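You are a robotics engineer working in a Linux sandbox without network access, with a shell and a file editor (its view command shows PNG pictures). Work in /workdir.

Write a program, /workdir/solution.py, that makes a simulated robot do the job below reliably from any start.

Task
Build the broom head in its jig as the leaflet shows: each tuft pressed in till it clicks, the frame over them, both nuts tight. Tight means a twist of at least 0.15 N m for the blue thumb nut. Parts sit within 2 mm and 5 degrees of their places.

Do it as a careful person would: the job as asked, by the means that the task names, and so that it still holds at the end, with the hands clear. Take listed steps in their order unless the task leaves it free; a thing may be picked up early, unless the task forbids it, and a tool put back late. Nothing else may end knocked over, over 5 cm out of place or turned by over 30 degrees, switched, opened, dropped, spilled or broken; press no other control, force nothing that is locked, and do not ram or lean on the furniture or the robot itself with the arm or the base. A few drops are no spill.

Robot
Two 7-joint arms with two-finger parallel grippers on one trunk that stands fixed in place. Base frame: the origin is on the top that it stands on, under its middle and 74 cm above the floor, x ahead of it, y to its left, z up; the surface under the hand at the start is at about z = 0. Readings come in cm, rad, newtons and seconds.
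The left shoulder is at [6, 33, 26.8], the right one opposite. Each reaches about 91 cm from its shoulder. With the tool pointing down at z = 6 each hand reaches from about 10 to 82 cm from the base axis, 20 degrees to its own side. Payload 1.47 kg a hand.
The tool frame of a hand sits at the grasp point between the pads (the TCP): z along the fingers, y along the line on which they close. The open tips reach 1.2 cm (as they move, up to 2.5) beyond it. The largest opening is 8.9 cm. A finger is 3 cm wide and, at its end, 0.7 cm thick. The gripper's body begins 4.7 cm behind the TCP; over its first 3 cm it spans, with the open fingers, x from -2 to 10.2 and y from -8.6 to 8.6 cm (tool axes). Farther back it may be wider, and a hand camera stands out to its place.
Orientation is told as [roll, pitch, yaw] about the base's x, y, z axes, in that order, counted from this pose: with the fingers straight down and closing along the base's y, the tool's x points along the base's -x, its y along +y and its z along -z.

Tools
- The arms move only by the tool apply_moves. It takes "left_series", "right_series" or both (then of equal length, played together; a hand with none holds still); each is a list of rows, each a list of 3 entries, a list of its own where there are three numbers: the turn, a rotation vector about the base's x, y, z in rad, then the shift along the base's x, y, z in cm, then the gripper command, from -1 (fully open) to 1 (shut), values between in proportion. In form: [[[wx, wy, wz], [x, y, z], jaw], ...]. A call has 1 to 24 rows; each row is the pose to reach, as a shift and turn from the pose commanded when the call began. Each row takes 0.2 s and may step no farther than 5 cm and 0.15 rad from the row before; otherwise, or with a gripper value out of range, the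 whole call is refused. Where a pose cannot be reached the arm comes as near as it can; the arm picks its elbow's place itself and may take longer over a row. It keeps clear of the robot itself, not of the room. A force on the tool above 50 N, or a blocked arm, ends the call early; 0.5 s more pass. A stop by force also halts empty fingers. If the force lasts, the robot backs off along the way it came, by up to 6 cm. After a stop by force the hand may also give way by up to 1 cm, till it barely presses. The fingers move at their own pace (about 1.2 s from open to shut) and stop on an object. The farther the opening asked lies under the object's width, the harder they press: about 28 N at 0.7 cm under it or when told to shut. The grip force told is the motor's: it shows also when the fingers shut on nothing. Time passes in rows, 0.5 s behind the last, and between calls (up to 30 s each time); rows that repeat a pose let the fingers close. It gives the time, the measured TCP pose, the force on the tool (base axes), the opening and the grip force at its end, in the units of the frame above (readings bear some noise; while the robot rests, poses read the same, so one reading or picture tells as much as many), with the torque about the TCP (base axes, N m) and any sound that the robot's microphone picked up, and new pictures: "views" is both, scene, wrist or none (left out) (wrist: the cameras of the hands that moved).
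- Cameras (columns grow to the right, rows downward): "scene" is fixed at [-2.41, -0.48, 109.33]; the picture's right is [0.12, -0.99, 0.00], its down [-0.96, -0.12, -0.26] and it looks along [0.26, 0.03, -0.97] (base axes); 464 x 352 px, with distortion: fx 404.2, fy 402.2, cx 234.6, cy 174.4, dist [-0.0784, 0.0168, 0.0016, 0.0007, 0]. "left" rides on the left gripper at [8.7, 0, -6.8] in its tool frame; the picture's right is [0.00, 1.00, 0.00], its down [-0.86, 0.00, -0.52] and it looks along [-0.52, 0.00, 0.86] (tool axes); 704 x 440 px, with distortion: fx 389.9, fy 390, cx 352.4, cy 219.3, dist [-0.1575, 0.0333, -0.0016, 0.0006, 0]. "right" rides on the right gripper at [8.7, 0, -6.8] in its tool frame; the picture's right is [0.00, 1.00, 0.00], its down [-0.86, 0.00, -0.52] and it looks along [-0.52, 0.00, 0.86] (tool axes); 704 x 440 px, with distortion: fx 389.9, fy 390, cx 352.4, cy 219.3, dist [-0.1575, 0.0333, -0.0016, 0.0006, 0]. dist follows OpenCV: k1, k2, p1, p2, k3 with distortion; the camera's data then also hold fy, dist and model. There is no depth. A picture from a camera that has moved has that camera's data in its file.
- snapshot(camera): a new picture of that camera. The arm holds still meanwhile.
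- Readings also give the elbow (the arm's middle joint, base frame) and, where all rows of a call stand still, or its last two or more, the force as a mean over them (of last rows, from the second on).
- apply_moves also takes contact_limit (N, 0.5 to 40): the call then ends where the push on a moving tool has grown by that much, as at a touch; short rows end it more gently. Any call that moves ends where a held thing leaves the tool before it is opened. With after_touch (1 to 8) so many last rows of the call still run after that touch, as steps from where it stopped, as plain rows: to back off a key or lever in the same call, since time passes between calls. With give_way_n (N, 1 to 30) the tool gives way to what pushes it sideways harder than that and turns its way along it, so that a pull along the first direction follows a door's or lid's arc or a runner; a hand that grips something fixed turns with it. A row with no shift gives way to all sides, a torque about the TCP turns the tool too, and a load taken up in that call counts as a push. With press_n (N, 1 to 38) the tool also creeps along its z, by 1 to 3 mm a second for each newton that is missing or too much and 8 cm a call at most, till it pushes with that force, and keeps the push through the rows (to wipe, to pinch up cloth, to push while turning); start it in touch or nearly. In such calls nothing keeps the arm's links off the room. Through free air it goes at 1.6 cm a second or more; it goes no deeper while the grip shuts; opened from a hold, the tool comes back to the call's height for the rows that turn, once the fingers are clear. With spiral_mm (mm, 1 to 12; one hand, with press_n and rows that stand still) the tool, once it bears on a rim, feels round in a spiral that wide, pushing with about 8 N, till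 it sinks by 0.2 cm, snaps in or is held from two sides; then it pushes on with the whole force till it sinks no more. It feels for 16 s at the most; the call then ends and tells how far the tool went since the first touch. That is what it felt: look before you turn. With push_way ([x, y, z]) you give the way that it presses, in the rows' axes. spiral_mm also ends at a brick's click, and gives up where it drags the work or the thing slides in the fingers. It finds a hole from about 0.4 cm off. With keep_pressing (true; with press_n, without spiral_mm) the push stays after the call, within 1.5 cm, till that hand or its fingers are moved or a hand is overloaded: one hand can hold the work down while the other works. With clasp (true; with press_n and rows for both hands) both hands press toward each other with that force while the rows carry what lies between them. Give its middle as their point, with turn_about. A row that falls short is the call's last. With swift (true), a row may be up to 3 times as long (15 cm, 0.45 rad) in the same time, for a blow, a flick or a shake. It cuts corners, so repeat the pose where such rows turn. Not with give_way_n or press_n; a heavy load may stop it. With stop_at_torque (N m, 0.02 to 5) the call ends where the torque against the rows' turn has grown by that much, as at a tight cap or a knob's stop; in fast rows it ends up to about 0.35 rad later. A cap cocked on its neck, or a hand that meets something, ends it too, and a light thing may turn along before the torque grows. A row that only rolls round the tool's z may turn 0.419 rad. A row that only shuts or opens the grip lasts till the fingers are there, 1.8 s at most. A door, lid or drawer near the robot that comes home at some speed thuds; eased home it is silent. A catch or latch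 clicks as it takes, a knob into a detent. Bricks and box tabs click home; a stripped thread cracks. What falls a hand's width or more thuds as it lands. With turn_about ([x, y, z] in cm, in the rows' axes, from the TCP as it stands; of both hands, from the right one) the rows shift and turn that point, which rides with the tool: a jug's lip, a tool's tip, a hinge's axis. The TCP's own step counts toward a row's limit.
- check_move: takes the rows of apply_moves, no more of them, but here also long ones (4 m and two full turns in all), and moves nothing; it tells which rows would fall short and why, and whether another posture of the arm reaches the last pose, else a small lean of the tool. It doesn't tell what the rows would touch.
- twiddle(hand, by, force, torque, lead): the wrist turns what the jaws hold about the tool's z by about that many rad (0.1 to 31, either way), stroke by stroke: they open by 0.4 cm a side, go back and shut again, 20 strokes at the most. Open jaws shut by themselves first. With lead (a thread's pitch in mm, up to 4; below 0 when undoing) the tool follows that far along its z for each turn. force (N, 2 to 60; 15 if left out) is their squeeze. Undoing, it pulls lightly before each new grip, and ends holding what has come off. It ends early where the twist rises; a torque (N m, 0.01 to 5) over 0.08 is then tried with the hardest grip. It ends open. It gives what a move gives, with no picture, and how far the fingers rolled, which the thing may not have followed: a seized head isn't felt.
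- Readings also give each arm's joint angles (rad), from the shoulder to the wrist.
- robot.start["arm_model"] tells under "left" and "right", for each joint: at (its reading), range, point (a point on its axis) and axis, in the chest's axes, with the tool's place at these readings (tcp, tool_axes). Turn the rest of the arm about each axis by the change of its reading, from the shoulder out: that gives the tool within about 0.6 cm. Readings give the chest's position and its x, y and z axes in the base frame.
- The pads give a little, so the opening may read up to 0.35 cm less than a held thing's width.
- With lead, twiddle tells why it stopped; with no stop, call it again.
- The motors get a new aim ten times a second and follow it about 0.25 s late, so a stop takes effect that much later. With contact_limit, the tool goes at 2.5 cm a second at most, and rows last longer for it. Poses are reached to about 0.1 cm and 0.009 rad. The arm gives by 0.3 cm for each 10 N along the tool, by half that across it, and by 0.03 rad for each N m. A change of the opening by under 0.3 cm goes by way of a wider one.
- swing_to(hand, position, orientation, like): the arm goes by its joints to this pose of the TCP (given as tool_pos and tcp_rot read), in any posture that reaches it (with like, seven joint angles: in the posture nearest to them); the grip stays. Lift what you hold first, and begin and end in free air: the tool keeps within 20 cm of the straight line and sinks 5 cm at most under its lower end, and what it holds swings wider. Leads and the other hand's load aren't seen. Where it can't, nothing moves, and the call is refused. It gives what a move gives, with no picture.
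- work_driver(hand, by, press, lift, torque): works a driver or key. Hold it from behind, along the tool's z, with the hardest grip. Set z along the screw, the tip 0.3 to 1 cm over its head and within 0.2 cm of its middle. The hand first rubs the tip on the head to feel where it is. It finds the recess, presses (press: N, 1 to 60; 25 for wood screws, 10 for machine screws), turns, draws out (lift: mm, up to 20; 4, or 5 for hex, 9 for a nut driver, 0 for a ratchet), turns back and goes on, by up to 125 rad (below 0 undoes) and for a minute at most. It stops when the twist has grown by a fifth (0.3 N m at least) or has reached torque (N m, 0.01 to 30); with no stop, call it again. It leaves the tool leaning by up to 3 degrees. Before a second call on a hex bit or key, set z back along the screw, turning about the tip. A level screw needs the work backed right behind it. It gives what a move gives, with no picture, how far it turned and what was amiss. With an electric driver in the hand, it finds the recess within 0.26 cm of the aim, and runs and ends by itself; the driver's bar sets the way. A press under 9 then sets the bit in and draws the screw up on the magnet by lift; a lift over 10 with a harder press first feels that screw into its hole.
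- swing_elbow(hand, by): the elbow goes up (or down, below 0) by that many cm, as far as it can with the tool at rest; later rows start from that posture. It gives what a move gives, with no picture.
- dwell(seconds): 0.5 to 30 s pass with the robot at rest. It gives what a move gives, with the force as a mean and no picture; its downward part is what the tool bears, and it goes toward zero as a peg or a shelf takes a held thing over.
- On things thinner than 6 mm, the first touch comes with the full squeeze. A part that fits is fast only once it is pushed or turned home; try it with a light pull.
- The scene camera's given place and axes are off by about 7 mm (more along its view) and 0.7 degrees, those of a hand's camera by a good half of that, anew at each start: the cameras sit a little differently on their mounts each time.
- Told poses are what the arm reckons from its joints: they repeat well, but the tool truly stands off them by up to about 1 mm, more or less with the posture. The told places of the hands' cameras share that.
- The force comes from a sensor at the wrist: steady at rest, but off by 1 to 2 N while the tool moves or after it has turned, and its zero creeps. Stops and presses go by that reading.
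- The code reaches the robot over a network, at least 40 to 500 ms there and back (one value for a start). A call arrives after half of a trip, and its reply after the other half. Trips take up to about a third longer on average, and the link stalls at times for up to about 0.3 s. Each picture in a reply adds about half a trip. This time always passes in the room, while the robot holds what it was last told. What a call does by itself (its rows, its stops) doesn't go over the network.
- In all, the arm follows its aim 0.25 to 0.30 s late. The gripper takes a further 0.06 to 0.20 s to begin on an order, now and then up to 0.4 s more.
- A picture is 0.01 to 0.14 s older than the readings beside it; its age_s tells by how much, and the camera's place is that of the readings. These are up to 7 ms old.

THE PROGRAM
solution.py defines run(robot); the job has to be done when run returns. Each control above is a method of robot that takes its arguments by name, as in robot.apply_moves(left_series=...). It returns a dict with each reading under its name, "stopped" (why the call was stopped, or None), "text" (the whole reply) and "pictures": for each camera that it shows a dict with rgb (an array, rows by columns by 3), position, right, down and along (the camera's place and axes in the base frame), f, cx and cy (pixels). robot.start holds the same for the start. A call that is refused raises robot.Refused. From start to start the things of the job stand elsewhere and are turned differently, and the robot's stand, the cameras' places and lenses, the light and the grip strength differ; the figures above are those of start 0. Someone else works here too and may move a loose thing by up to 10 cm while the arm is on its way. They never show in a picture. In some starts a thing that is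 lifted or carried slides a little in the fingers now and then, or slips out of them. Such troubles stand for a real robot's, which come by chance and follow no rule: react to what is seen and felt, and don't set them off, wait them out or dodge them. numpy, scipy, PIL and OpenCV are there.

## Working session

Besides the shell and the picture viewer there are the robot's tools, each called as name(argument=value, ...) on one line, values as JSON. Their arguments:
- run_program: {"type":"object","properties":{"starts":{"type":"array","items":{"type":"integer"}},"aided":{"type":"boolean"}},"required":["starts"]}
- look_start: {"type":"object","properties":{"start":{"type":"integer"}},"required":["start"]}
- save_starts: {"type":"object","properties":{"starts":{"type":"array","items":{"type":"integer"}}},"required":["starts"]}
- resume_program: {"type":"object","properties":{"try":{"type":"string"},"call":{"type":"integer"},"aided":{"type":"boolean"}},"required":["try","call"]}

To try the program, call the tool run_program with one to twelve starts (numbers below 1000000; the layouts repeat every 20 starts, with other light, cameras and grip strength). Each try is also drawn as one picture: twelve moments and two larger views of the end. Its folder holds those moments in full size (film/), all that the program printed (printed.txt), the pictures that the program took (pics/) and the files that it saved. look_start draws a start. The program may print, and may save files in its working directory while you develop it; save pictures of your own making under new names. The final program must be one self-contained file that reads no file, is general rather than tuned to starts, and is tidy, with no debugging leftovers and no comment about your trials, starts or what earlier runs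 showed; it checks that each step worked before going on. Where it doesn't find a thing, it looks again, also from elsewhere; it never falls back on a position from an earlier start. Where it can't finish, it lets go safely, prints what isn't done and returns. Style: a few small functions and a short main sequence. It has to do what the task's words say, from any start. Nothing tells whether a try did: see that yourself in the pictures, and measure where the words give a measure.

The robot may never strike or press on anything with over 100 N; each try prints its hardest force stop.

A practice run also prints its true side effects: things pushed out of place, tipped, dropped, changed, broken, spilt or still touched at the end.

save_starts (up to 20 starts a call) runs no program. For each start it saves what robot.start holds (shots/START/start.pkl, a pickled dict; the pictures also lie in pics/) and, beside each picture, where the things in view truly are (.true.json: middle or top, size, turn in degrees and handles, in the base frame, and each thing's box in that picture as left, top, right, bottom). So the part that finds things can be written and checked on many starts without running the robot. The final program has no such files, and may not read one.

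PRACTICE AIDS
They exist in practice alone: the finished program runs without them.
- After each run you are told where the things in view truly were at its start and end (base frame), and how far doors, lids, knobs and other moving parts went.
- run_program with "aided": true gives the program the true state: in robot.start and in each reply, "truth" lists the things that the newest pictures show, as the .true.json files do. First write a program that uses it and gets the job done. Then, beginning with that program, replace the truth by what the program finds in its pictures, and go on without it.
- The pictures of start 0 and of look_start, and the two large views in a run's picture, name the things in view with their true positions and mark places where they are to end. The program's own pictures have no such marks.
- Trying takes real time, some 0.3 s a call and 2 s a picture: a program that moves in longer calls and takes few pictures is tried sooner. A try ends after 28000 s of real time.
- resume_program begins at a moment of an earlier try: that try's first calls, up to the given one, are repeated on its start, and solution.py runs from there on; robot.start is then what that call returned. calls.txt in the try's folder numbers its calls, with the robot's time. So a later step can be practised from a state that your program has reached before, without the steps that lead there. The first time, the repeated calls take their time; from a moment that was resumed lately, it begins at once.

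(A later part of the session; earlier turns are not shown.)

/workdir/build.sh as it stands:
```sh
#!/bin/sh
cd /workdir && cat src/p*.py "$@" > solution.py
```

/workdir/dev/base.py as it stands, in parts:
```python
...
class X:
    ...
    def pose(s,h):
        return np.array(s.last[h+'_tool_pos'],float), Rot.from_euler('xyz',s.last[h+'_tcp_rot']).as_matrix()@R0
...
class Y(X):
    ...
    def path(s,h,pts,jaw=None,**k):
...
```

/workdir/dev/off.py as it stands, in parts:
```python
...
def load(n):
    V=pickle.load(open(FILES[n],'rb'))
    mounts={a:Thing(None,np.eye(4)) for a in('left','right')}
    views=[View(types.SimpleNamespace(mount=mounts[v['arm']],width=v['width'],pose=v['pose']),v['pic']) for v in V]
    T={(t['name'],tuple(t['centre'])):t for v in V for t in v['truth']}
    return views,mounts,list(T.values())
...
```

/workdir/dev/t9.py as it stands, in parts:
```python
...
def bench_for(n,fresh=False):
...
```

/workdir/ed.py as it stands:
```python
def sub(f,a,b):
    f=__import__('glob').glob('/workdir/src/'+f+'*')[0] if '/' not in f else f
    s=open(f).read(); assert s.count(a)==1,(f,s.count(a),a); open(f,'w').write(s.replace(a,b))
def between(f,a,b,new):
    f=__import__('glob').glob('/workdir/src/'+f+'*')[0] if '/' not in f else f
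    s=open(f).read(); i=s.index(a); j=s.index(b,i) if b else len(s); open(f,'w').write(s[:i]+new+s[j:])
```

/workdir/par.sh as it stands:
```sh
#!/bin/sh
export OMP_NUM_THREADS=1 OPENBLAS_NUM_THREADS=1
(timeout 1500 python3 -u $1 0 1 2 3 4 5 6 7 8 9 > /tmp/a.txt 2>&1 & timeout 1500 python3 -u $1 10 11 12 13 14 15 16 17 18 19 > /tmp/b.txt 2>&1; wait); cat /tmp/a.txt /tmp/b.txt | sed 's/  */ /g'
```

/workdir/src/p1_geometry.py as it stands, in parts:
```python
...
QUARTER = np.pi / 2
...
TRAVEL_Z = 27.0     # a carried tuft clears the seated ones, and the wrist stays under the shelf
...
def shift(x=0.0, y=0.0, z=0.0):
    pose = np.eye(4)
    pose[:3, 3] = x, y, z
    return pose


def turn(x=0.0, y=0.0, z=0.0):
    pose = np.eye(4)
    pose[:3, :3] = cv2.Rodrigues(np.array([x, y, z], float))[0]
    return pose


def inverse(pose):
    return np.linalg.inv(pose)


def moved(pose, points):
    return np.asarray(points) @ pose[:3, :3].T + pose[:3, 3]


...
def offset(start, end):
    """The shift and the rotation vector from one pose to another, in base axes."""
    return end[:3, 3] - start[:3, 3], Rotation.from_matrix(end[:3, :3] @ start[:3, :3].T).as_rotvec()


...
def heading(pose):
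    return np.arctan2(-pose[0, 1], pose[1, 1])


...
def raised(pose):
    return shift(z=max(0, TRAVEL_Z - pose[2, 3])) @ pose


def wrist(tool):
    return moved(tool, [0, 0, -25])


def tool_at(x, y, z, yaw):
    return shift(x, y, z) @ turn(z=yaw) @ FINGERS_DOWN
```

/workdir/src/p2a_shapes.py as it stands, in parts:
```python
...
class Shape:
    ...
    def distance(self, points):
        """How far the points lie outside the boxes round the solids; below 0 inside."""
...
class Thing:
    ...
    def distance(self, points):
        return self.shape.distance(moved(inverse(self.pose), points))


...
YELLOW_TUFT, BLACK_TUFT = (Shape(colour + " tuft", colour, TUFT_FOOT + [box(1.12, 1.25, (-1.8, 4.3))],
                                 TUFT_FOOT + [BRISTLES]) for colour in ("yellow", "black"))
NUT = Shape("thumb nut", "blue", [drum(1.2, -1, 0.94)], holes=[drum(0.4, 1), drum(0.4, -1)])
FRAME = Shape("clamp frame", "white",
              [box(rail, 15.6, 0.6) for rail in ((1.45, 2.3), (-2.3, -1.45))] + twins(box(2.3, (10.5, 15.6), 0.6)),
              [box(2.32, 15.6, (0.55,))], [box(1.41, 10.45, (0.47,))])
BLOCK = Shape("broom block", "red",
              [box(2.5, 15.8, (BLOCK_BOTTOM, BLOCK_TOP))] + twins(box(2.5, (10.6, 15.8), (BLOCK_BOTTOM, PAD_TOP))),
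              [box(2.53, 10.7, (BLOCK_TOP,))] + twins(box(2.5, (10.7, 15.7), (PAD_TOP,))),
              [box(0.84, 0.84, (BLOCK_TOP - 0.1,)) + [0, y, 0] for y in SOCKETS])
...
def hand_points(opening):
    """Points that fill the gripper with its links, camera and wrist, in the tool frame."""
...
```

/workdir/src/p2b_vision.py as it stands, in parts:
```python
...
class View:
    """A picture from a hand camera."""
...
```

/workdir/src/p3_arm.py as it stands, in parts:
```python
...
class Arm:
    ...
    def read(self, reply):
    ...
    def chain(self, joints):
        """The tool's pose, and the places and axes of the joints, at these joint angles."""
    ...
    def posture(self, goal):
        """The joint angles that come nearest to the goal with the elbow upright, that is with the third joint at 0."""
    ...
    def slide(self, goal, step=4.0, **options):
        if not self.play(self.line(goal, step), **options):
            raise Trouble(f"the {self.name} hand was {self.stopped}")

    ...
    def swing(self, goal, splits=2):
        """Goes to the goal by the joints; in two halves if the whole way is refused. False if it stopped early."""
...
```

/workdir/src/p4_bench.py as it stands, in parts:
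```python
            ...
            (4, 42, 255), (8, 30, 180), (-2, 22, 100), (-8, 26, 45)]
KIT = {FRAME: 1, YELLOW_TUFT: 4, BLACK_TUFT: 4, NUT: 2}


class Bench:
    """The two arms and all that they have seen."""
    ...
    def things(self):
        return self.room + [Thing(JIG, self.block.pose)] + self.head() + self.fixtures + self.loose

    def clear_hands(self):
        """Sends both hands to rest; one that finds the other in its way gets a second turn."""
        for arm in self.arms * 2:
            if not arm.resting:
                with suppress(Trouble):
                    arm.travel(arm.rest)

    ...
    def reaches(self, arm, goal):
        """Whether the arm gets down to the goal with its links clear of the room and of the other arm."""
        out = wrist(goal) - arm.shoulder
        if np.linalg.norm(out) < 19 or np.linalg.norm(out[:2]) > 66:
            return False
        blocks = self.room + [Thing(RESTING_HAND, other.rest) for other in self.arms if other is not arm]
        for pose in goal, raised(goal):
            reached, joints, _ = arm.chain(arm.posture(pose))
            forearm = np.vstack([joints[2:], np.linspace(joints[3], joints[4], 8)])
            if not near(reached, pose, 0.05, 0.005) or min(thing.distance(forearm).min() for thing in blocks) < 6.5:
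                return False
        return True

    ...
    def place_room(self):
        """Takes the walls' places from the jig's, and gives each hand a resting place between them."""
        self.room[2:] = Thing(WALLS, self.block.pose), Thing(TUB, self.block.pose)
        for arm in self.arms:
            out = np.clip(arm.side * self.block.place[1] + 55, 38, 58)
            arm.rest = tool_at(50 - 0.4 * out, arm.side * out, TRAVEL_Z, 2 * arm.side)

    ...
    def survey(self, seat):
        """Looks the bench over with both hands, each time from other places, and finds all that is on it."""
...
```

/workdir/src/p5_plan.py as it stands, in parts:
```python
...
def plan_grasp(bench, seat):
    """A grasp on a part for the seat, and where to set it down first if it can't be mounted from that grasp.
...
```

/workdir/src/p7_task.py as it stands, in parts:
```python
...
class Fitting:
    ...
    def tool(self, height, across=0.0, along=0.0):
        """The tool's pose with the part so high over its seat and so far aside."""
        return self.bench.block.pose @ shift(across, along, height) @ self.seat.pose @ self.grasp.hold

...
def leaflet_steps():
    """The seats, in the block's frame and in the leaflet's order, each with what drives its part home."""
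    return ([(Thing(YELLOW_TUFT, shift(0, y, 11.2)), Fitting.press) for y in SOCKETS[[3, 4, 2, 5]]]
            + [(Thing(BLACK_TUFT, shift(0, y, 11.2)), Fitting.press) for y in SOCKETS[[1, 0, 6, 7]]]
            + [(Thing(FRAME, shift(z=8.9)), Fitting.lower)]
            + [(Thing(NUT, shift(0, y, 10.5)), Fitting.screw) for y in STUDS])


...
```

View /workdir/v/a.png

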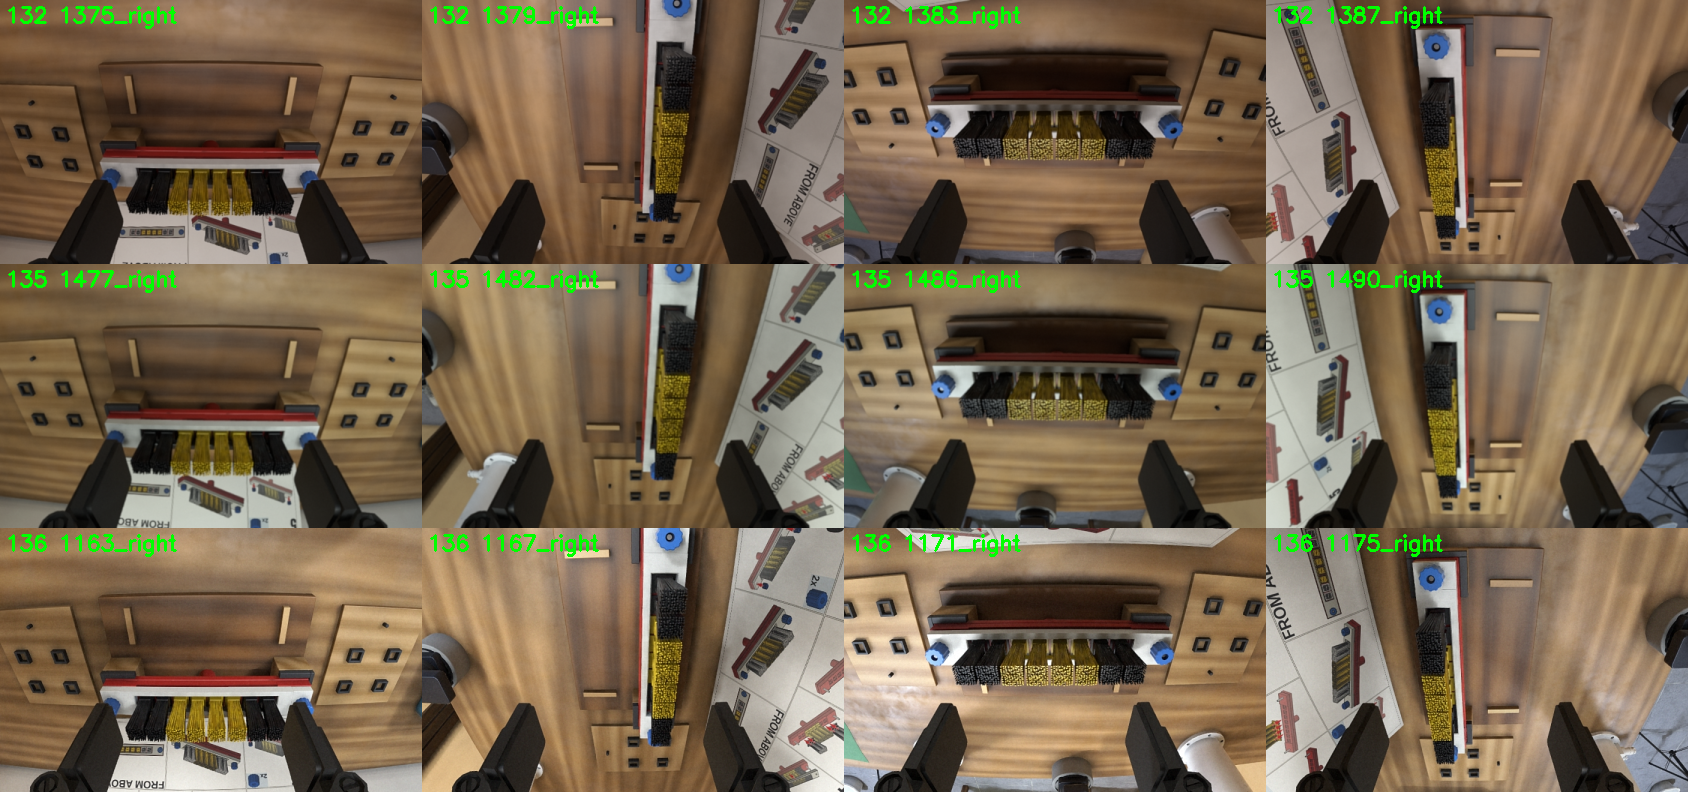

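View /workdir/runs/022_start134/film.png

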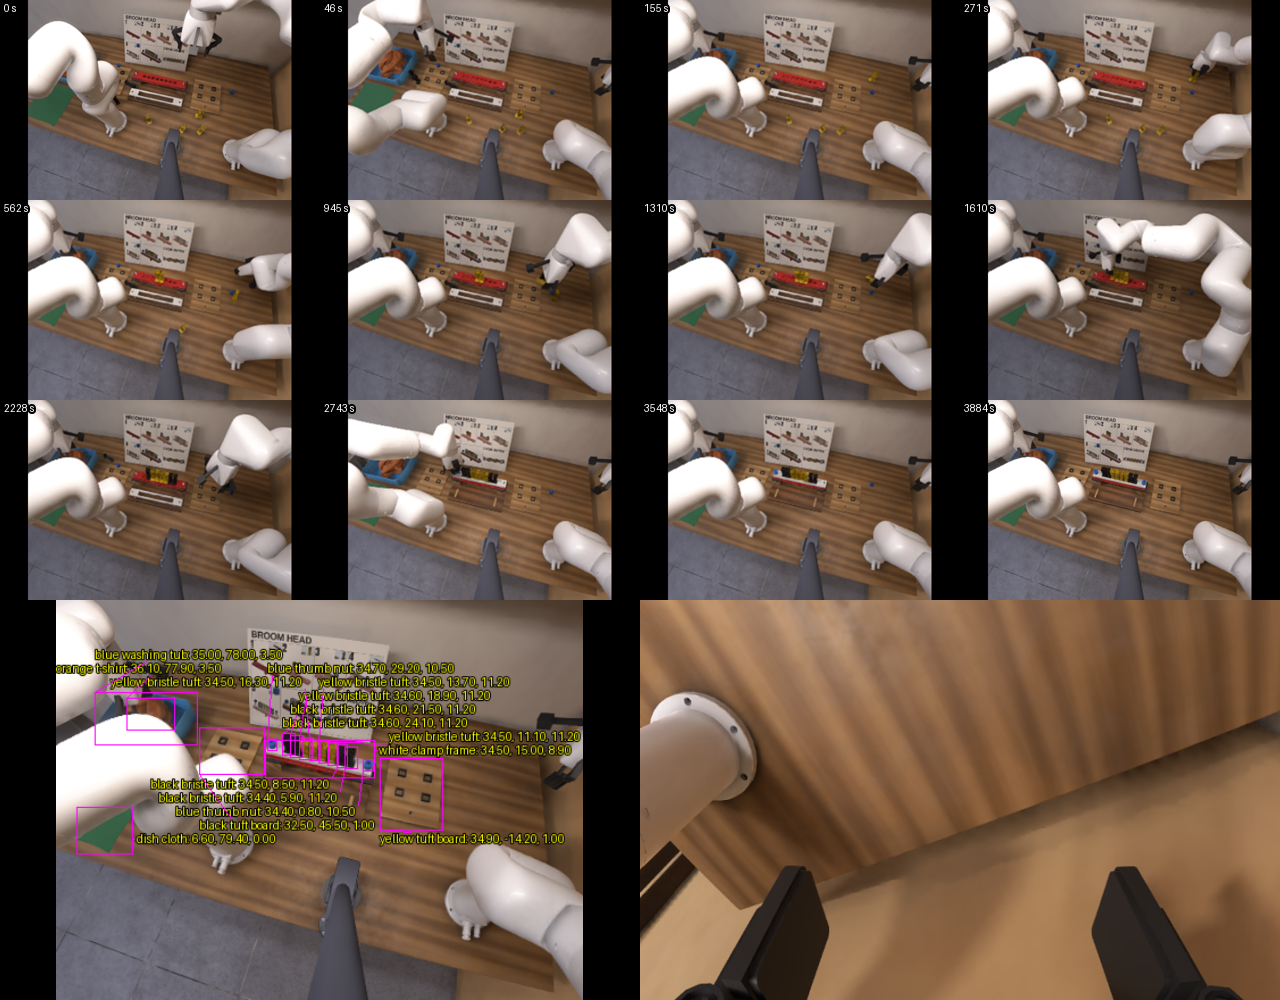

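```bash
cd /workdir && sed -n '478,498p' runs/022_start134/calls.txt | tr '\n' ';'; echo; cat dev/resume.py; cat > dev/t44.py <<'E'
exec(open('/workdir/dev/off.py').read())
import json,os
CAM=shift(8.7,0,-6.8); CAM[:3,:3]=np.transpose([[0,1,0],[-.856,0,-.517],[-.517,0,.856]])
def shots(run):
    F=sorted(glob.glob(f'/workdir/runs/{run}/pics/*.png'),key=lambda f:int(os.path.basename(f).split('_')[0]))
    F=[f for f in F if not os.path.basename(f).startswith('000')]
    C=[int(l.split()[0]) for l in open(f'/workdir/runs/{run}/calls.txt') if 'snapshot' in l]
    return list(zip(C,F))
def mkview(b,f):
    p=json.load(open(f[:-3]+'json')); p['rgb']=cv2.imread(f)[:,:,::-1]
    T=shift(*p['position']); T[:3,:3]=np.transpose([p['right'],p['down'],p['along']])
    return View(types.SimpleNamespace(mount=b.arms['right' in os.path.basename(f)].mount,width=8.9,pose=T@inverse(CAM)),p)
def mkbench(run,xy):
    class R: start=pickle.load(open(f'/workdir/shots/{int(run.split("start")[1])%20}/start.pkl','rb'))
    b=Bench(R); b.block=Thing(BLOCK,shift(*xy)); b.place_room(); return b
def feed(b,run,a,z):
    V=[mkview(b,f) for c,f in shots(run) if a<=c<=z]
    b.look_round=lambda arm,l:[v for v in V if v.mount is arm.mount]; return V
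if __name__=='__main__':
    run='022_start134'; b=mkbench(run,(34.5,15)); st=[s for s,_ in leaflet_steps()]
    for s in st[:8]: s.pose=s.pose@turn(z=QUARTER)
    feed(b,run,11,76); b.survey(st[0]); b.mounted=st[:2]
    print(len(feed(b,run,415,486))); b.survey(st[2]); print(b.block.place,np.degrees(heading(b.block.pose)))
    print([(p.place,p.axis) for p in b.loose if p.shape is YELLOW_TUFT])
    g,sp=plan_grasp(b,st[2]); tool=g.part.pose@g.hold; a=g.arm; print(a.name,g.effort,tool[:3,3],tool[:3,2])
    for n,P in (('goal',tool),('raised',raised(tool)),('back',tool@shift(z=-6)),('raised back',raised(tool@shift(z=-6)))):
        q=a.posture(P); r,J,_=a.chain(q); print(n,q,'elbow',J[3],'wall',b.room[2].distance(J))
E
timeout 500 python3 dev/t44.py 2>&1 | sed 's/  */ /g; s/array//g' | tail -12
```

```text
478 793.8 s apply_moves;479 794.6 s apply_moves;480 794.8 s snapshot;481 796.8 s swing_to;482 797.7 s apply_moves;483 798.6 s apply_moves;484 798.8 s snapshot;485 830.5 s apply_moves;486 833.9 s swing_to;487 836.5 s apply_moves;488 837.7 s apply_moves;489 841.2 s swing_to;490 842.1 s apply_moves;491 844.7 s swing_to;492 845.6 s apply_moves;493 846.5 s apply_moves;494 846.7 s snapshot;495 849.4 s swing_to;496 850.3 s apply_moves;497 851.2 s apply_moves;498 851.3 s snapshot;

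# ---- dev: resume from a saved state
def run(robot):
    robot.start.setdefault('arm_model',_pk.load(open('/workdir/shots/%d/start.pkl'%(int(_STATE.split('start')[1].split('/')[0])%20),'rb'))['arm_model'])
    b=Bench(robot); d=_pk.load(open('/workdir/runs/'+_STATE,'rb'))
    b.room,b.fixtures,b.loose,b.mounted,(b.block,)=[[Thing(globals()[k],p) for k,p in l] for l in d['lists']]
    for a,x,y in zip(b.arms,d['rest'],d['mounts']): a.rest=x; a.mount.pose=y
    step=leaflet_steps()[len(b.mounted)]; b.survey(step[0]); print(mount(b,*step)); b.clear_hands()
15
[34.48 14.94 0. ] 0.038748842187875145
[(([ 46.98, -23.21, 1.25]), ([0.25, 0.97, 0.02])), (([ 39.16, -31.84, 1.2 ]), ([-0.97, 0.25, 0.01]))]
right 9.674454564059445 [ 46.83 -24.11 3.5 ] [-0.15 -0.48 -0.87]
goal [ 0.4 0.41 0. 2.12 -0.46 1.02 -0.61] elbow [ 21.1 -26.64 51.64] wall [21.08 21.08 21.99 19.65 23.37 23.37 19.41]
raised [ 0.44 0.07 0. 1.86 -0.38 1.59 -0.83] elbow [ 12.55 -29.95 55.66] wall [21.08 21.08 21.92 24.12 13.9 13.9 19.41]
back [ 0.46 0.35 0. 2.02 -0.4 1.18 -0.64] elbow [ 19.48 -26.4 52.49] wall [21.08 21.08 23.09 20.33 22.64 22.64 18.51]
raised back [ 0.48 0.14 0. 1.77 -0.36 1.62 -0.8 ] elbow [ 14.2 -28.72 55.08] wall [21.08 21.08 22.95 23.51 13.81 13.81 18.51]
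```

```bash
cd /workdir && cp solution.py dev/solution_021.py && cat > solution.py <<'E'
def run(robot):
    print(robot.start.get("text", "")[:1500])
E
```

```text
(no output)
```

resume_program(try="022_start134", call=487)

```text
start 134: the program ran to its end; ended at 837 s after 0 calls; force stops 0; side effects: pressed on wallx- with the arm or base; picture: runs/023_start134/film.png
truly, at the start (base frame, cm): white clamp frame middle [24.9, 14.9, 3.4], turned -89.0 degrees; black bristle tuft middle [29.8, 33.1, 2.5], turned 158.0 degrees; black bristle tuft middle [29.8, 58.0, 4.3], turned 70.0 degrees; black bristle tuft middle [17.1, 36.5, 4.3], turned -42.0 degrees; black bristle tuft middle [27.0, 53.5, 5.2], turned -93.0 degrees; yellow bristle tuft middle [12.1, -13.5, 4.3], turned -119.0 degrees; yellow bristle tuft middle [10.6, -4.1, 4.3], turned 67.0 degrees; yellow bristle tuft middle [20.7, -11.5, 4.3], turned -174.0 degrees; yellow bristle tuft middle [10.9, 14.8, 4.3], turned 124.0 degrees; blue thumb nut middle [42.8, 46.3, 1.9], turned 176.0 degrees; blue thumb nut middle [41.5, -29.7, 1.0], turned -14.0 degrees; dish cloth middle [6.6, 79.4, 0.0], its own corners [[-6.2, 92.4, 0.1], [-6.6, 67.5, 0.1], [18.6, 66.8, 0.1], [19.1, 91.7, 0.1]], 100% lying open; red broom block middle [34.5, 15.0, 6.7], turned -90.0 degrees; broom jig middle [30.5, 15.0, 3.4], turned -90.0 degrees; yellow tuft board middle [34.9, -14.2, 1.0], turned -89.0 degrees; orange t-shirt middle [36.1, 77.9, 3.5], its own corners (two of the hem, then the upper outer ends) [[33.3, 74.5, 0.6], [34.4, 80.3, 0.5], [32.9, 86.5, 0.5], [39.8, 73.1, 0.5]], the middle of its top edge [37.6, 83.5, 2.6], 20% lying open
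truly, at the end (base frame, cm): white clamp frame middle [24.9, 14.9, 3.4], turned -89.0 degrees; black bristle tuft middle [29.8, 33.1, 2.5], turned 158.0 degrees; black bristle tuft middle [29.8, 58.0, 4.3], turned 70.0 degrees; black bristle tuft middle [17.1, 36.5, 4.3], turned -42.0 degrees; black bristle tuft middle [27.0, 53.5, 5.2], turned -93.0 degrees; yellow bristle tuft middle [39.2, -31.8, 1.2], turned 166.0 degrees; yellow bristle tuft middle [47.0, -23.2, 1.2], turned -105.0 degrees; yellow bristle tuft middle [34.5, 13.7, 11.2], turned -90.0 degrees; yellow bristle tuft middle [34.5, 16.3, 11.2], turned -90.0 degrees; blue thumb nut middle [42.8, 46.3, 1.9], turned 176.0 degrees; blue thumb nut middle [41.3, -29.5, 1.0], turned -17.0 degrees; black tuft board middle [32.5, 45.5, 1.0], turned -90.0 degrees; yellow tuft board middle [34.9, -14.2, 1.0], turned -89.0 degrees; orange t-shirt middle [36.1, 77.9, 3.5], its own corners (two of the hem, then the upper outer ends) [[33.3, 74.5, 0.6], [34.4, 80.3, 0.5], [32.9, 86.5, 0.5], [39.8, 73.1, 0.5]], the middle of its top edge [37.6, 83.5, 2.6], 20% lying open; blue washing tub middle [35.0, 78.0, 3.5], turned -90.0 degrees; dish cloth middle [6.6, 79.4, 0.0], its own corners [[-6.2, 92.4, 0.1], [-6.6, 67.5, 0.1], [18.6, 66.8, 0.1], [19.1, 91.7, 0.1]], 100% lying open
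time: 836.5
left_tool_pos: [26.84, 57.95, 27.05]
left_tcp_rot: [-0.002, -0.005, 2.0]
left_force: [0.9, 0.2, -0.3]
left_ft_torque: [-0.02, 0.14, 0.0]
left_grip_width: 8.88
left_finger_force: 0.1
left_joint angles: [-0.831, -0.525, -0.035, 2.407, -0.023, 1.257, -1.997]
left_elbow: [-1.0, 25.59, 54.8]
right_tool_pos: [33.32, -30.46, 27.46]
right_tcp_rot: [0.031, 0.532, 2.904]
right_force: [-0.1, -3.8, 3.4]
right_ft_torque: [0.56, 0.23, 0.28]
right_grip_width: 4.2
right_finger_force: 0.1
right_joint angles: [0.672, -1.227, -0.246, 2.859, -0.675, 1.189, 0.953]
right_elbow: [-13.49, -50.1, 41.49]
right joints allow a turn about the tool's z of: [3.316, -4.538]
the right forearm leant on something, up to 337 N
chest position: [-0.02, -0.0, 26.82]
chest axes: [[1.0, -0.0002, 0.0], [0.0002, 1.0, 0.0], [0.0, 0.0, 1.0]]
head pan, tilt: [0.264, 1.119]
hardest press of base, trunk or arm so far: 337 N
stops so far: 1
stopped in row 1 (right hand): the arm was blocked (forearm on something outside); the commanded pose is now the measured one
```

```bash
cd /workdir && cp dev/solution_021.py solution.py && cat > dev/t45.py <<'E'
__name__='x'
exec(open('/workdir/dev/t44.py').read())
b=mkbench('022_start134',(34.48,14.94)); a=b.arms[1]
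q=np.array([0.672,-1.227,-0.246,2.859,-0.675,1.189,0.953]); P,J,_=a.chain(q); print('actual',P[:3,3],P[:3,2],'joints',J, b.room[2].distance(J))
print(np.array(a.model['range']).T)
back=shift(z=27-P[2,3])@P; z=back[:3,2]
goal=shift(z=8.5-27)@back@shift(z=6)
for n,G in (('goal',goal),('raised',raised(goal)),('back',goal@shift(z=-6)),('raised back',back)):
    q=a.posture(G); r,J,_=a.chain(q); print(n,G[:3,3],q,'err',np.linalg.norm(offset(r,G)[0]).round(2),'out',wrist(G)-a.shoulder,'elbow',J[3],'wall',b.room[2].distance(J).min().round(1),b.reaches(a,G))
for r in (20,22,24,26,28,30,34):
    o=[]
    for zz in (3,10,18,27):
        G=tool_at(6+r,-33,zz,np.pi); q=a.posture(G); J=a.chain(q)[1]; o.append('%.2f/%.0f'%(q[1],J[2:4,0].min()-6))
    print(r,o)
E
python3 dev/t45.py 2>&1 | sed 's/  */ /g'; grep -l "blocked\|leant" runs/0[12]*/log.txt runs/0[12]*/printed.txt 2>/dev/null
```

```text
actual [ 33.3 -30.47 27.4 ] [ 0.48 -0.15 -0.86] joints [[ 5.99 -33. 26.78]
 [ 5.99 -33. 26.78]
 [-15.6 -50.17 36.66]
 [-13.46 -50.11 41.46]
 [ 16.1 -31.87 46.61]
 [ 16.1 -31.87 46.61]
 [ 26.04 -28.23 40.31]] [21.06 21.06 3.89 3.95 22.19 22.19 25.83]
[[-3.05 -2.02 -3.05 -0.05 -3.05 -1.66 -3.05]
 [ 3.05 2.06 3.05 3.16 3.05 3.11 3.05]]
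goal [ 36.2 -31.37 3.33] [-0.02 -0.11 0. 2.86 -2.28 0.19 2.49] err 0.0 out [18.1 5.37 -1.9 ] elbow [ 7.94 -33.04 56.49] wall 20.7 False
raised [ 36.2 -31.37 27. ] [ 0.2 -1.06 0. 2.87 -0.32 0.88 0.6 ] err 0.0 out [18.1 5.37 21.77] elbow [-16.47 -37.63 45.77] wall 15.9 True
back [ 33.3 -30.47 8.5 ] [ 0.01 -0.74 0. 3.11 -0.94 0.19 1.15] err 8.72 out [15.2 6.26 3.27] elbow [ -9.81 -33.22 52.01] wall 20.8 False
raised back [ 33.3 -30.47 27. ] [ 0.3 -1.2 0. 2.9 -0.35 1.01 0.67] err 0.0 out [15.2 6.26 21.77] elbow [-18.22 -40.55 42.38] wall 12.9 True
20 ['-0.53/-15', '-0.89/-23', '-1.04/-25', '-1.02/-25']
22 ['-0.40/-11', '-0.76/-20', '-0.92/-23', '-0.94/-24']
24 ['-0.31/-9', '-0.64/-17', '-0.82/-21', '-0.85/-22']
26 ['-0.23/-7', '-0.54/-15', '-0.72/-19', '-0.77/-20']
28 ['-0.16/-5', '-0.44/-13', '-0.63/-17', '-0.69/-19']
30 ['-0.10/-3', '-0.36/-10', '-0.54/-15', '-0.62/-17']
34 ['0.01/0', '-0.21/-6', '-0.38/-11', '-0.47/-13']
runs/011_start24/printed.txt
runs/011_start31/printed.txt
runs/011_start34/printed.txt
runs/011_start37/printed.txt
runs/022_start134/printed.txt
runs/023_start134/printed.txt
```

```bash
cd /workdir && python3 - <<'E'
import pickle,numpy as np
L,r,m=pickle.load(open('/tmp/bench13.pkl','rb'))
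print([(k,p[:3,3].round()) for k,p in L[1]+L[2] if p[1,3]<-20])
E
cat > dev/probe.py <<'E'


def run(robot):
    import pickle
    np.set_printoptions(suppress=True,precision=2,linewidth=200)
    b=Bench(robot); L,r,m=pickle.load(open('/workdir/dev/bench13.pkl','rb'))
    b.room,b.fixtures,b.loose,(b.block,)=[[Thing(globals()[k],p) for k,p in l] for l in L]
    b.clear_hands(); a=b.arms[1]
    def drift():
        q=a.posture(a.pose); return np.linalg.norm(a.chain(q)[1][3]-a.chain(a.joints)[1][3])
    for rad,G in pickle.load(open('/workdir/dev/goals.pkl','rb')):
        back=G@shift(z=-6); D=[]; Q=[a.posture(p) for p in (raised(back),back,G,raised(G))]
        try:
            a.swing(raised(back)); D.append(drift())
            a.slide(back,step=2.5); D.append(drift())
            a.slide(G,step=1.5,contact_limit=6); D.append(drift())
            a.slide(raised(a.pose)); D.append(drift())
        except Trouble as e:
            print(e)
            with suppress(Trouble): a.slide(raised(a.pose))
        print('r',rad,'z%.0f'%G[2,3],G[:3,2],'drift',np.round(D,1),'j4 %.2f j5 %.2f j6 %.2f j7 %.2f'%(max(q[3] for q in Q),max(abs(q[4]) for q in Q),min(q[5] for q in Q),max(abs(q[6]) for q in Q)),flush=True)
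    print(robot.dwell(seconds=.5)['text'][-200:])
E
cp /tmp/bench13.pkl dev/; cat > dev/t46.py <<'E'
__name__='x'
exec(open('/workdir/dev/t9.py').read())
b,T=bench_for(13); a=b.arms[1]; rng=np.random.default_rng(1); out=[]
for rad in (19,20,21,22,23,25,27,30,34,40):
    n=0
    for _ in range(400):
        be=rng.uniform(-1.2,-.4); tilt=0 if n==0 else rng.uniform(.2,1); z=rng.choice([4,8]); R=tool_at(0,0,0,rng.uniform(-np.pi,np.pi))@turn(y=tilt*rng.choice([-1,1]))
        w=wrist(R); G=shift(6+rad*np.cos(be)-w[0],-33+rad*np.sin(be)-w[1],z)@R
        if G[0,3]>3 and b.reaches(a,G) and min(t.distance(moved(P,hand_points(8.9))).min() for t in b.things() for P in (G,G@shift(z=-6),raised(G)))>1:
            out.append((rad,G)); n+=1
            if n==5: break
pickle.dump(out,open('/workdir/dev/goals.pkl','wb')); print(len(out))
E
python3 dev/t46.py && ./build.sh dev/probe.py
```

```text
[('HOLDERS', array([ 34., -39.,   0.])), ('BOARD', array([ 34., -39.,   0.])), ('YELLOW_TUFT', array([ 25., -35.,   5.])), ('YELLOW_TUFT', array([ 44., -22.,   4.])), ('YELLOW_TUFT', array([ 17., -43.,   4.])), ('NUT', array([ 35., -37.,   2.]))]
20
```

resume_program(try="022_start133", call=0)

```text
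refused: call: 1 to 1280 in that try
```

```bash
cd /workdir && sed -i 's/rng.uniform(-1.2,-.4)/rng.uniform(-1.7,-.6)/; s/G\[0,3\]>3/G[0,3]>0/; s/hand_points(8.9)/hand_points(4.0)/; s/range(400)/range(900)/; s/tilt=0 if n==0 else/tilt=0 if n==0 and _<100 else/' dev/t46.py && sed -i 's/b.clear_hands(); a=b.arms\[1\]/b.clear_hands(); a=b.arms[1]; a.grip(4.0)/; s/^    import pickle$/    import pickle; robot.start.setdefault("arm_model",pickle.load(open("\/workdir\/shots\/13\/start.pkl","rb"))["arm_model"])/' dev/probe.py && python3 dev/t46.py && python3 -c "
import pickle; print([r for r,g in pickle.load(open('dev/goals.pkl','rb'))])" && ./build.sh dev/probe.py
```

```text
50
[19, 19, 19, 19, 19, 20, 20, 20, 20, 20, 21, 21, 21, 21, 21, 22, 22, 22, 22, 22, 23, 23, 23, 23, 23, 25, 25, 25, 25, 25, 27, 27, 27, 27, 27, 30, 30, 30, 30, 30, 34, 34, 34, 34, 34, 40, 40, 40, 40, 40]
```

resume_program(try="022_start133", call=1)

```text
start 133: the program ran to its end; ended at 557 s after 208 calls; force stops 0; side effects: none; picture: runs/024_start133/film.png
truly, at the start (base frame, cm): white clamp frame middle [25.0, -10.0, 3.4], turned -90.0 degrees; black bristle tuft middle [47.5, 17.1, 1.2], turned 160.0 degrees; black bristle tuft middle [33.6, 34.1, 2.7], turned 139.0 degrees; black bristle tuft middle [40.7, 29.2, 5.2], turned 123.0 degrees; black bristle tuft middle [32.2, 13.7, 5.2], turned -2.0 degrees; yellow bristle tuft middle [24.8, -35.0, 5.2], turned -180.0 degrees; yellow bristle tuft middle [44.1, -15.6, 4.3], turned 145.0 degrees; yellow bristle tuft middle [44.0, -22.4, 4.3], turned -9.0 degrees; blue thumb nut middle [41.5, 10.0, 1.2], turned -162.0 degrees; blue thumb nut middle [35.1, -36.9, 1.9], turned 78.0 degrees; red broom block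 middle [34.5, -10.0, 6.7], turned -90.0 degrees; black tuft board middle [32.4, 21.7, 1.0], turned -95.0 degrees; yellow tuft board middle [33.8, -39.5, 1.0], turned -91.0 degrees; broom jig middle [30.5, -10.0, 3.4], turned -90.0 degrees; broom head leaflet middle [58.9, -10.1, 13.3], turned -87.0 degrees
truly, at the end (base frame, cm): white clamp frame middle [25.0, -10.0, 3.4], turned -90.0 degrees; black bristle tuft middle [47.5, 17.1, 1.2], turned 160.0 degrees; black bristle tuft middle [33.6, 34.1, 2.7], turned 139.0 degrees; black bristle tuft middle [40.7, 29.2, 5.2], turned 123.0 degrees; black bristle tuft middle [32.2, 13.7, 5.2], turned -2.0 degrees; yellow bristle tuft middle [17.5, -43.1, 4.3], turned -125.0 degrees; yellow bristle tuft middle [24.8, -35.0, 5.2], turned -180.0 degrees; yellow bristle tuft middle [44.1, -15.6, 4.3], turned 145.0 degrees; yellow bristle tuft middle [44.0, -22.4, 4.3], turned -9.0 degrees; blue thumb nut middle [41.5, 10.0, 1.2], turned -162.0 degrees; blue thumb nut middle [35.1, -36.9, 1.9], turned 78.0 degrees; orange t-shirt middle [36.1, 52.9, 3.5], its own corners (two of the hem, then the upper outer ends) [[33.3, 49.6, 0.6], [34.4, 55.4, 0.5], [32.9, 61.6, 0.5], [39.8, 48.1, 0.5]], the middle of its top edge [37.7, 58.6, 2.6], 20% lying open; blue washing tub middle [35.0, 53.0, 3.5], turned -90.0 degrees; black tuft board middle [32.4, 21.7, 1.0], turned -95.0 degrees; yellow tuft board middle [33.8, -39.5, 1.0], turned -91.0 degrees; dish cloth middle [6.6, 54.4, 0.0], its own corners [[-6.2, 67.4, 0.1], [-6.6, 42.5, 0.1], [18.7, 41.8, 0.1], [19.1, 66.7, 0.1]], 100% lying open
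1.2 6.6] j4 3.07 j5 1.92 j6 0.13 j7 2.11
r 23 z4 [ 0.66 -0.32 -0.68] drift [0.8 1.5 0.5 5.4] j4 2.94 j5 2.45 j6 0.38 j7 2.84
r 23 z8 [-0.44 -0.57 -0.7 ] drift [0.4 0.1 0.8 1.9] j4 3.00 j5 1.46 j6 0.73 j7 2.46
r 25 z8 [ 0.15 -0.74 -0.65] drift [ 0.2 10.8  8.7  7.1] j4 3.03 j5 0.83 j6 -0.90 j7 0.86
r 25 z8 [ 0.77 -0.34 -0.54] drift [0.7 1.1 0.  0.1] j4 2.90 j5 2.06 j6 0.65 j7 1.39
r 25 z8 [ 0.53 -0.42 -0.74] drift [ 1.2 18.  25.5  1.2] j4 2.88 j5 2.17 j6 0.29 j7 2.50
r 25 z4 [ 0.46 -0.19 -0.87] drift [ 0.4  6.2 11.9  0.8] j4 2.93 j5 2.18 j6 0.09 j7 2.38
r 25 z8 [ 0.44 -0.05 -0.9 ] drift [0.7 1.8 4.  0.4] j4 3.01 j5 1.19 j6 0.16 j7 1.50
r 27 z4 [ 0.  0. -1.] drift [0.  0.4 0.3 0.2] j4 2.95 j5 0.00 j6 0.43 j7 1.16
r 27 z8 [-0.14 -0.61 -0.78] drift [0.3 1.5 0.3 0.5] j4 2.88 j5 1.63 j6 0.45 j7 2.27
r 27 z8 [-0.17 -0.27 -0.95] drift [0.2 0.  0.2 1. ] j4 2.91 j5 0.64 j6 0.42 j7 1.45
r 27 z8 [ 0.04 -0.8  -0.6 ] drift [0.1 0.3 0.  0.3] j4 2.81 j5 2.43 j6 0.26 j7 2.76
r 27 z8 [ 0.72  0.41 -0.57] drift [0.8 0.7 0.  0.5] j4 2.85 j5 1.82 j6 0.81 j7 2.67
r 30 z8 [ 0.  0. -1.] drift [0.1 0.2 0.1 0.1] j4 2.83 j5 0.00 j6 0.61 j7 2.96
r 30 z4 [ 0.47 -0.01 -0.88] drift [0.8 1.4 0.4 0.9] j4 2.80 j5 1.52 j6 0.29 j7 2.11
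r 30 z8 [ 0.17  0.45 -0.88] drift [0.2 0.2 0.5 0.8] j4 2.80 j5 0.61 j6 0.89 j7 1.02
r 30 z8 [-0.62 -0.53 -0.58] drift [0.1 0.  0.1 1.2] j4 2.75 j5 1.72 j6 0.82 j7 2.63
r 30 z8 [ 0.27 -0.34 -0.9 ] drift [1.1 1.3 0.1 1.7] j4 2.88 j5 0.90 j6 -0.04 j7 2.99
r 34 z4 [ 0.  0. -1.] drift [0.4 0.5 0.1 0.9] j4 2.72 j5 0.00 j6 0.45 j7 1.57
r 34 z4 [ 0.71  0.1  -0.7 ] drift [0.6 0.1 0.3 0.1] j4 2.61 j5 1.68 j6 0.66 j7 2.56
r 34 z8 [-0.24 -0.26 -0.93] drift [1.1 0.4 0.1 1.1] j4 2.68 j5 0.78 j6 0.37 j7 2.07
r 34 z8 [ 0.52  0.54 -0.67] drift [0.6 0.1 0.1 0.3] j4 2.63 j5 0.91 j6 1.09 j7 2.62
r 34 z4 [ 0.19 -0.08 -0.98] drift [0.2 0.1 0.  0.2] j4 2.73 j5 0.28 j6 0.18 j7 2.81
r 40 z8 [ 0.  0. -1.] drift [0.2 0.1 0.1 0.5] j4 2.49 j5 0.00 j6 0.62 j7 0.48
r 40 z4 [ 0.7   0.38 -0.6 ] drift [0.2 0.2 0.9 0.2] j4 2.39 j5 1.45 j6 0.91 j7 2.61
r 40 z8 [ 0.39  0.21 -0.9 ] drift [0.2 0.  0.2 0.1] j4 2.46 j5 0.87 j6 0.55 j7 1.86
r 40 z8 [ 0.73  0.33 -0.6 ] drift [0.4 0.3 0.3 0. ] j4 2.41 j5 1.50 j6 0.85 j7 1.22
r 40 z8 [-0.31  0.24 -0.92] drift [0.5 0.1 0.1 0.3] j4 2.46 j5 0.11 j6 1.05 j7 0.23
.04, 2.154, -0.103, 1.627, -0.218]
right_elbow: [4.51, -31.52, 56.5]
chest position: [-0.01, 0.01, 26.8]
chest axes: [[1.0, 0.0, 0.0], [0.0, 1.0, 0.0], [0.0, 0.0, 1.0]]
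head pan, tilt: [-0.124, 1.049]
```

```bash
cd /workdir && cp dev/solution_021.py solution.py && head -26 runs/024_start133/printed.txt | sed 's/  */ /g' | cut -c1-140
```

```text
r 19 z8 [ 0.7 -0.07 -0.71] drift [ 0.2 17. 17. 20. ] j4 3.08 j5 2.35 j6 0.23 j7 2.26
r 19 z4 [ 0.52 -0.2 -0.83] drift [ 0.2 28.3 38.8 30.4] j4 3.11 j5 2.40 j6 0.09 j7 2.64
r 19 z8 [ 0.29 -0.63 -0.72] drift [0. 7.6 4.8 9.4] j4 3.05 j5 2.46 j6 0.15 j7 2.68
r 19 z8 [ 0.67 -0.33 -0.67] drift [ 0.8 27.1 39.6 28.5] j4 3.06 j5 2.43 j6 0.29 j7 2.73
the right arm refused a move: it found no way there; nothing moved
r 19 z8 [ 0.15 -0.82 -0.55] drift [] j4 3.11 j5 0.76 j6 -1.31 j7 0.66
r 20 z8 [ 0.73 0.08 -0.68] drift [ 0.3 28. 41.4 33.5] j4 3.11 j5 1.90 j6 0.57 j7 1.77
r 20 z8 [ 0.7 0.15 -0.7 ] drift [ 1. 32.4 40.1 35. ] j4 3.11 j5 1.90 j6 0.52 j7 2.49
r 20 z8 [ 0.61 -0.54 -0.58] drift [0.6 3. 1. 3.1] j4 3.07 j5 2.59 j6 0.16 j7 2.87
r 20 z8 [ 0.77 0.12 -0.63] drift [ 0.3 29.9 45.4 45.5] j4 3.10 j5 2.01 j6 0.63 j7 1.72
r 20 z8 [ 0.65 -0.5 -0.57] drift [ 0.1 15.3 22.4 11.6] j4 3.05 j5 2.43 j6 0.29 j7 1.88
r 21 z4 [ 0.63 -0.18 -0.76] drift [ 0.9 26.3 37.5 27.9] j4 3.00 j5 2.30 j6 0.33 j7 2.71
r 21 z8 [ 0.72 0.12 -0.68] drift [ 0.7 31.7 39. 33.2] j4 3.08 j5 1.94 j6 0.54 j7 2.53
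r 21 z8 [ 0.65 0.17 -0.74] drift [ 0.1 20.8 17.8 24. ] j4 3.10 j5 1.78 j6 0.46 j7 1.87
r 21 z8 [ 0.82 0.03 -0.58] drift [1.2 2. 1.1 5.8] j4 3.05 j5 2.11 j6 0.61 j7 2.72
r 21 z8 [ 0.74 0.12 -0.67] drift [ 0.2 30.8 39. 32.2] j4 3.07 j5 2.02 j6 0.55 j7 2.58
r 22 z8 [ 0.51 -0.02 -0.86] drift [0.7 2.3 8.6 1.2] j4 3.11 j5 1.51 j6 0.20 j7 1.85
r 22 z4 [ 0.12 -0.76 -0.64] drift [ 0.1 28.3 28.5 13.5] j4 3.09 j5 0.02 j6 -1.16 j7 0.02
r 22 z4 [ 0.64 -0.49 -0.6 ] drift [0.4 5.5 2. 5.6] j4 3.01 j5 2.71 j6 0.10 j7 2.99
r 22 z8 [ 0.64 -0.15 -0.75] drift [0.5 2.4 1.3 6.9] j4 2.95 j5 2.41 j6 0.13 j7 2.43
r 22 z4 [ 0.27 -0.68 -0.68] drift [0.2 4.1 1.2 9.1] j4 2.98 j5 2.57 j6 0.32 j7 2.89
r 23 z8 [ 0.83 -0.1 -0.55] drift [0.9 1.8 0.1 1.9] j4 2.94 j5 2.30 j6 0.41 j7 2.79
r 23 z4 [ 0.84 0.01 -0.54] drift [0.5 0.3 0. 1.6] j4 2.93 j5 2.14 j6 0.68 j7 2.91
r 23 z8 [ 0.14 -0.53 -0.84] drift [0.1 2.9 1.2 6.6] j4 3.07 j5 1.92 j6 0.13 j7 2.11
r 23 z4 [ 0.66 -0.32 -0.68] drift [0.8 1.5 0.5 5.4] j4 2.94 j5 2.45 j6 0.38 j7 2.84
r 23 z8 [-0.44 -0.57 -0.7 ] drift [0.4 0.1 0.8 1.9] j4 3.00 j5 1.46 j6 0.73 j7 2.46
```

```bash
cd /workdir && python3 - <<'E'
from ed import *
sub('p4','''        out = wrist(goal) - arm.shoulder
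        if np.linalg.norm(out) < 19 or np.linalg.norm(out[:2]) > 66:
            return False
''','''        out = np.linalg.norm((wrist(goal) - arm.shoulder)[:2])
        if out > STRETCHED or (out < FOLDED and goal[2, 3] < TRAVEL_Z):
            return False
''')
sub('p4','''KIT = {FRAME: 1, YELLOW_TUFT: 4, BLACK_TUFT: 4, NUT: 2}
''','''KIT = {FRAME: 1, YELLOW_TUFT: 4, BLACK_TUFT: 4, NUT: 2}
# How far out from the shoulder a wrist may go down. Any nearer, and the arm throws its elbow wide on the way.
FOLDED, STRETCHED = 28, 66
''')
E
timeout 560 ./par.sh dev/t9.py > /tmp/reg.txt; grep -E "==|FAIL|Error" /tmp/reg.txt | cut -c1-120; echo relocations $(grep -c tilt /tmp/reg.txt)
```

```text
== 0 11 [39. 5.] 0s r1.5 r1.6 r1.1 r1.0 l1.3 l1.4 l1.6 l1.5 l5.0 r3.2 r2.7 rss 172
== 1 11 [39. 5.] 0s r1.1 r1.6 r1.6 r1.1 l1.3 l1.5 l1.4 l1.5 l4.9 l2.3 l3.4 rss 249
== 2 11 [39. -5.] 0s r1.2 r1.1 r1.1 r1.1 l1.0 l1.5 l1.5 r1.4 r5.0 r2.9 r2.5 rss 257
== 3 11 [40. -5.] 0s r1.4 r1.1 r1.1 r1.1 l1.1 l2.5 l3.1 l1.1 r5.1 r2.7 r4.3 rss 259
== 4 11 [34. 10.] 0s r0.9 r1.4 l1.6 r1.7 l1.3 l1.4 l1.3 l1.3 l5.4 r2.5 r2.4 rss 259
== 5 11 [39. -5.] 0s r1.4 r1.7 l1.5 r1.1 l1.4 l1.7 r2.1 r1.3 r5.0 l2.5 l2.5 rss 259
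== 6 11 [34. 10.] 0s r1.1 r1.3 r1.7 r1.1 l1.0 l1.4 l1.3 l1.3 l5.4 l2.6 r2.2 rss 259
== 7 11 [40. 15.] 0s r1.2 l1.3 r1.3 r1.4 l1.4 l1.6 l1.6 l1.6 l5.4 l6.2 l2.8 rss 259
== 8 11 [39. 5.] 0s r1.3 l2.0 r1.1 r1.1 l1.5 l2.1 l1.5 r1.4 l4.9 l2.9 r11.0 rss 261
== 9 11 [34. -0.] 0s r1.0 r1.2 r1.1 r1.2 l1.6 l1.4 l1.1 l1.2 r4.9 l2.7 r2.9 rss 262
== 10 11 [40. -5.] 0s r1.4 r1.5 r1.5 r2.1 l1.5 l3.3 l1.5 r1.4 r5.0 l4.5 r2.3 rss 172
== 11 11 [40. 15.] 0s r1.3 r1.4 l1.7 l2.7 l1.2 l1.5 l1.3 l1.4 l5.4 l4.3 r2.3 rss 248
== 12 11 [39. 5.] 0s r1.3 r1.3 r1.1 r1.2 l1.0 l1.7 r3.1 r1.5 l5.0 r2.7 l3.0 rss 254
== 13 11 [ 34. -10.] 0s r1.5 r2.5 r1.0 r1.0 l1.1 l1.5 r1.3 l1.3 r5.5 r4.3 l2.7 rss 254
== 14 11 [34. 15.] 0s r1.3 l1.4 r1.3 r1.4 l1.3 l1.4 l1.5 l1.6 r5.5 l2.7 r2.1 rss 259
== 15 11 [39. -5.] 0s r1.2 r1.4 r1.6 r1.1 l1.2 l1.5 l1.5 r1.4 r5.0 r2.3 r2.3 rss 259
== 16 11 [39. 5.] 0s r1.4 r1.6 r1.7 l1.3 l1.0 l1.5 r1.5 r1.5 l5.0 r2.2 l2.5 rss 259
== 17 11 [39. 15.] 0s r1.3 r1.5 r2.1 l1.5 l1.9 l2.0 l1.6 l1.4 l5.4 l2.6 r2.2 rss 259
== 18 11 [39. -5.] 0s r1.0 r1.7 l3.1 r1.3 l1.5 l1.7 l1.6 r1.3 r4.9 l3.2 r2.3 rss 259
== 19 11 [35. 0.] 0s r1.3 r1.4 r2.5 r1.2 l1.3 l1.2 r3.0 l1.1 l4.9 r5.4 l5.8 rss 261
relocations 88
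```

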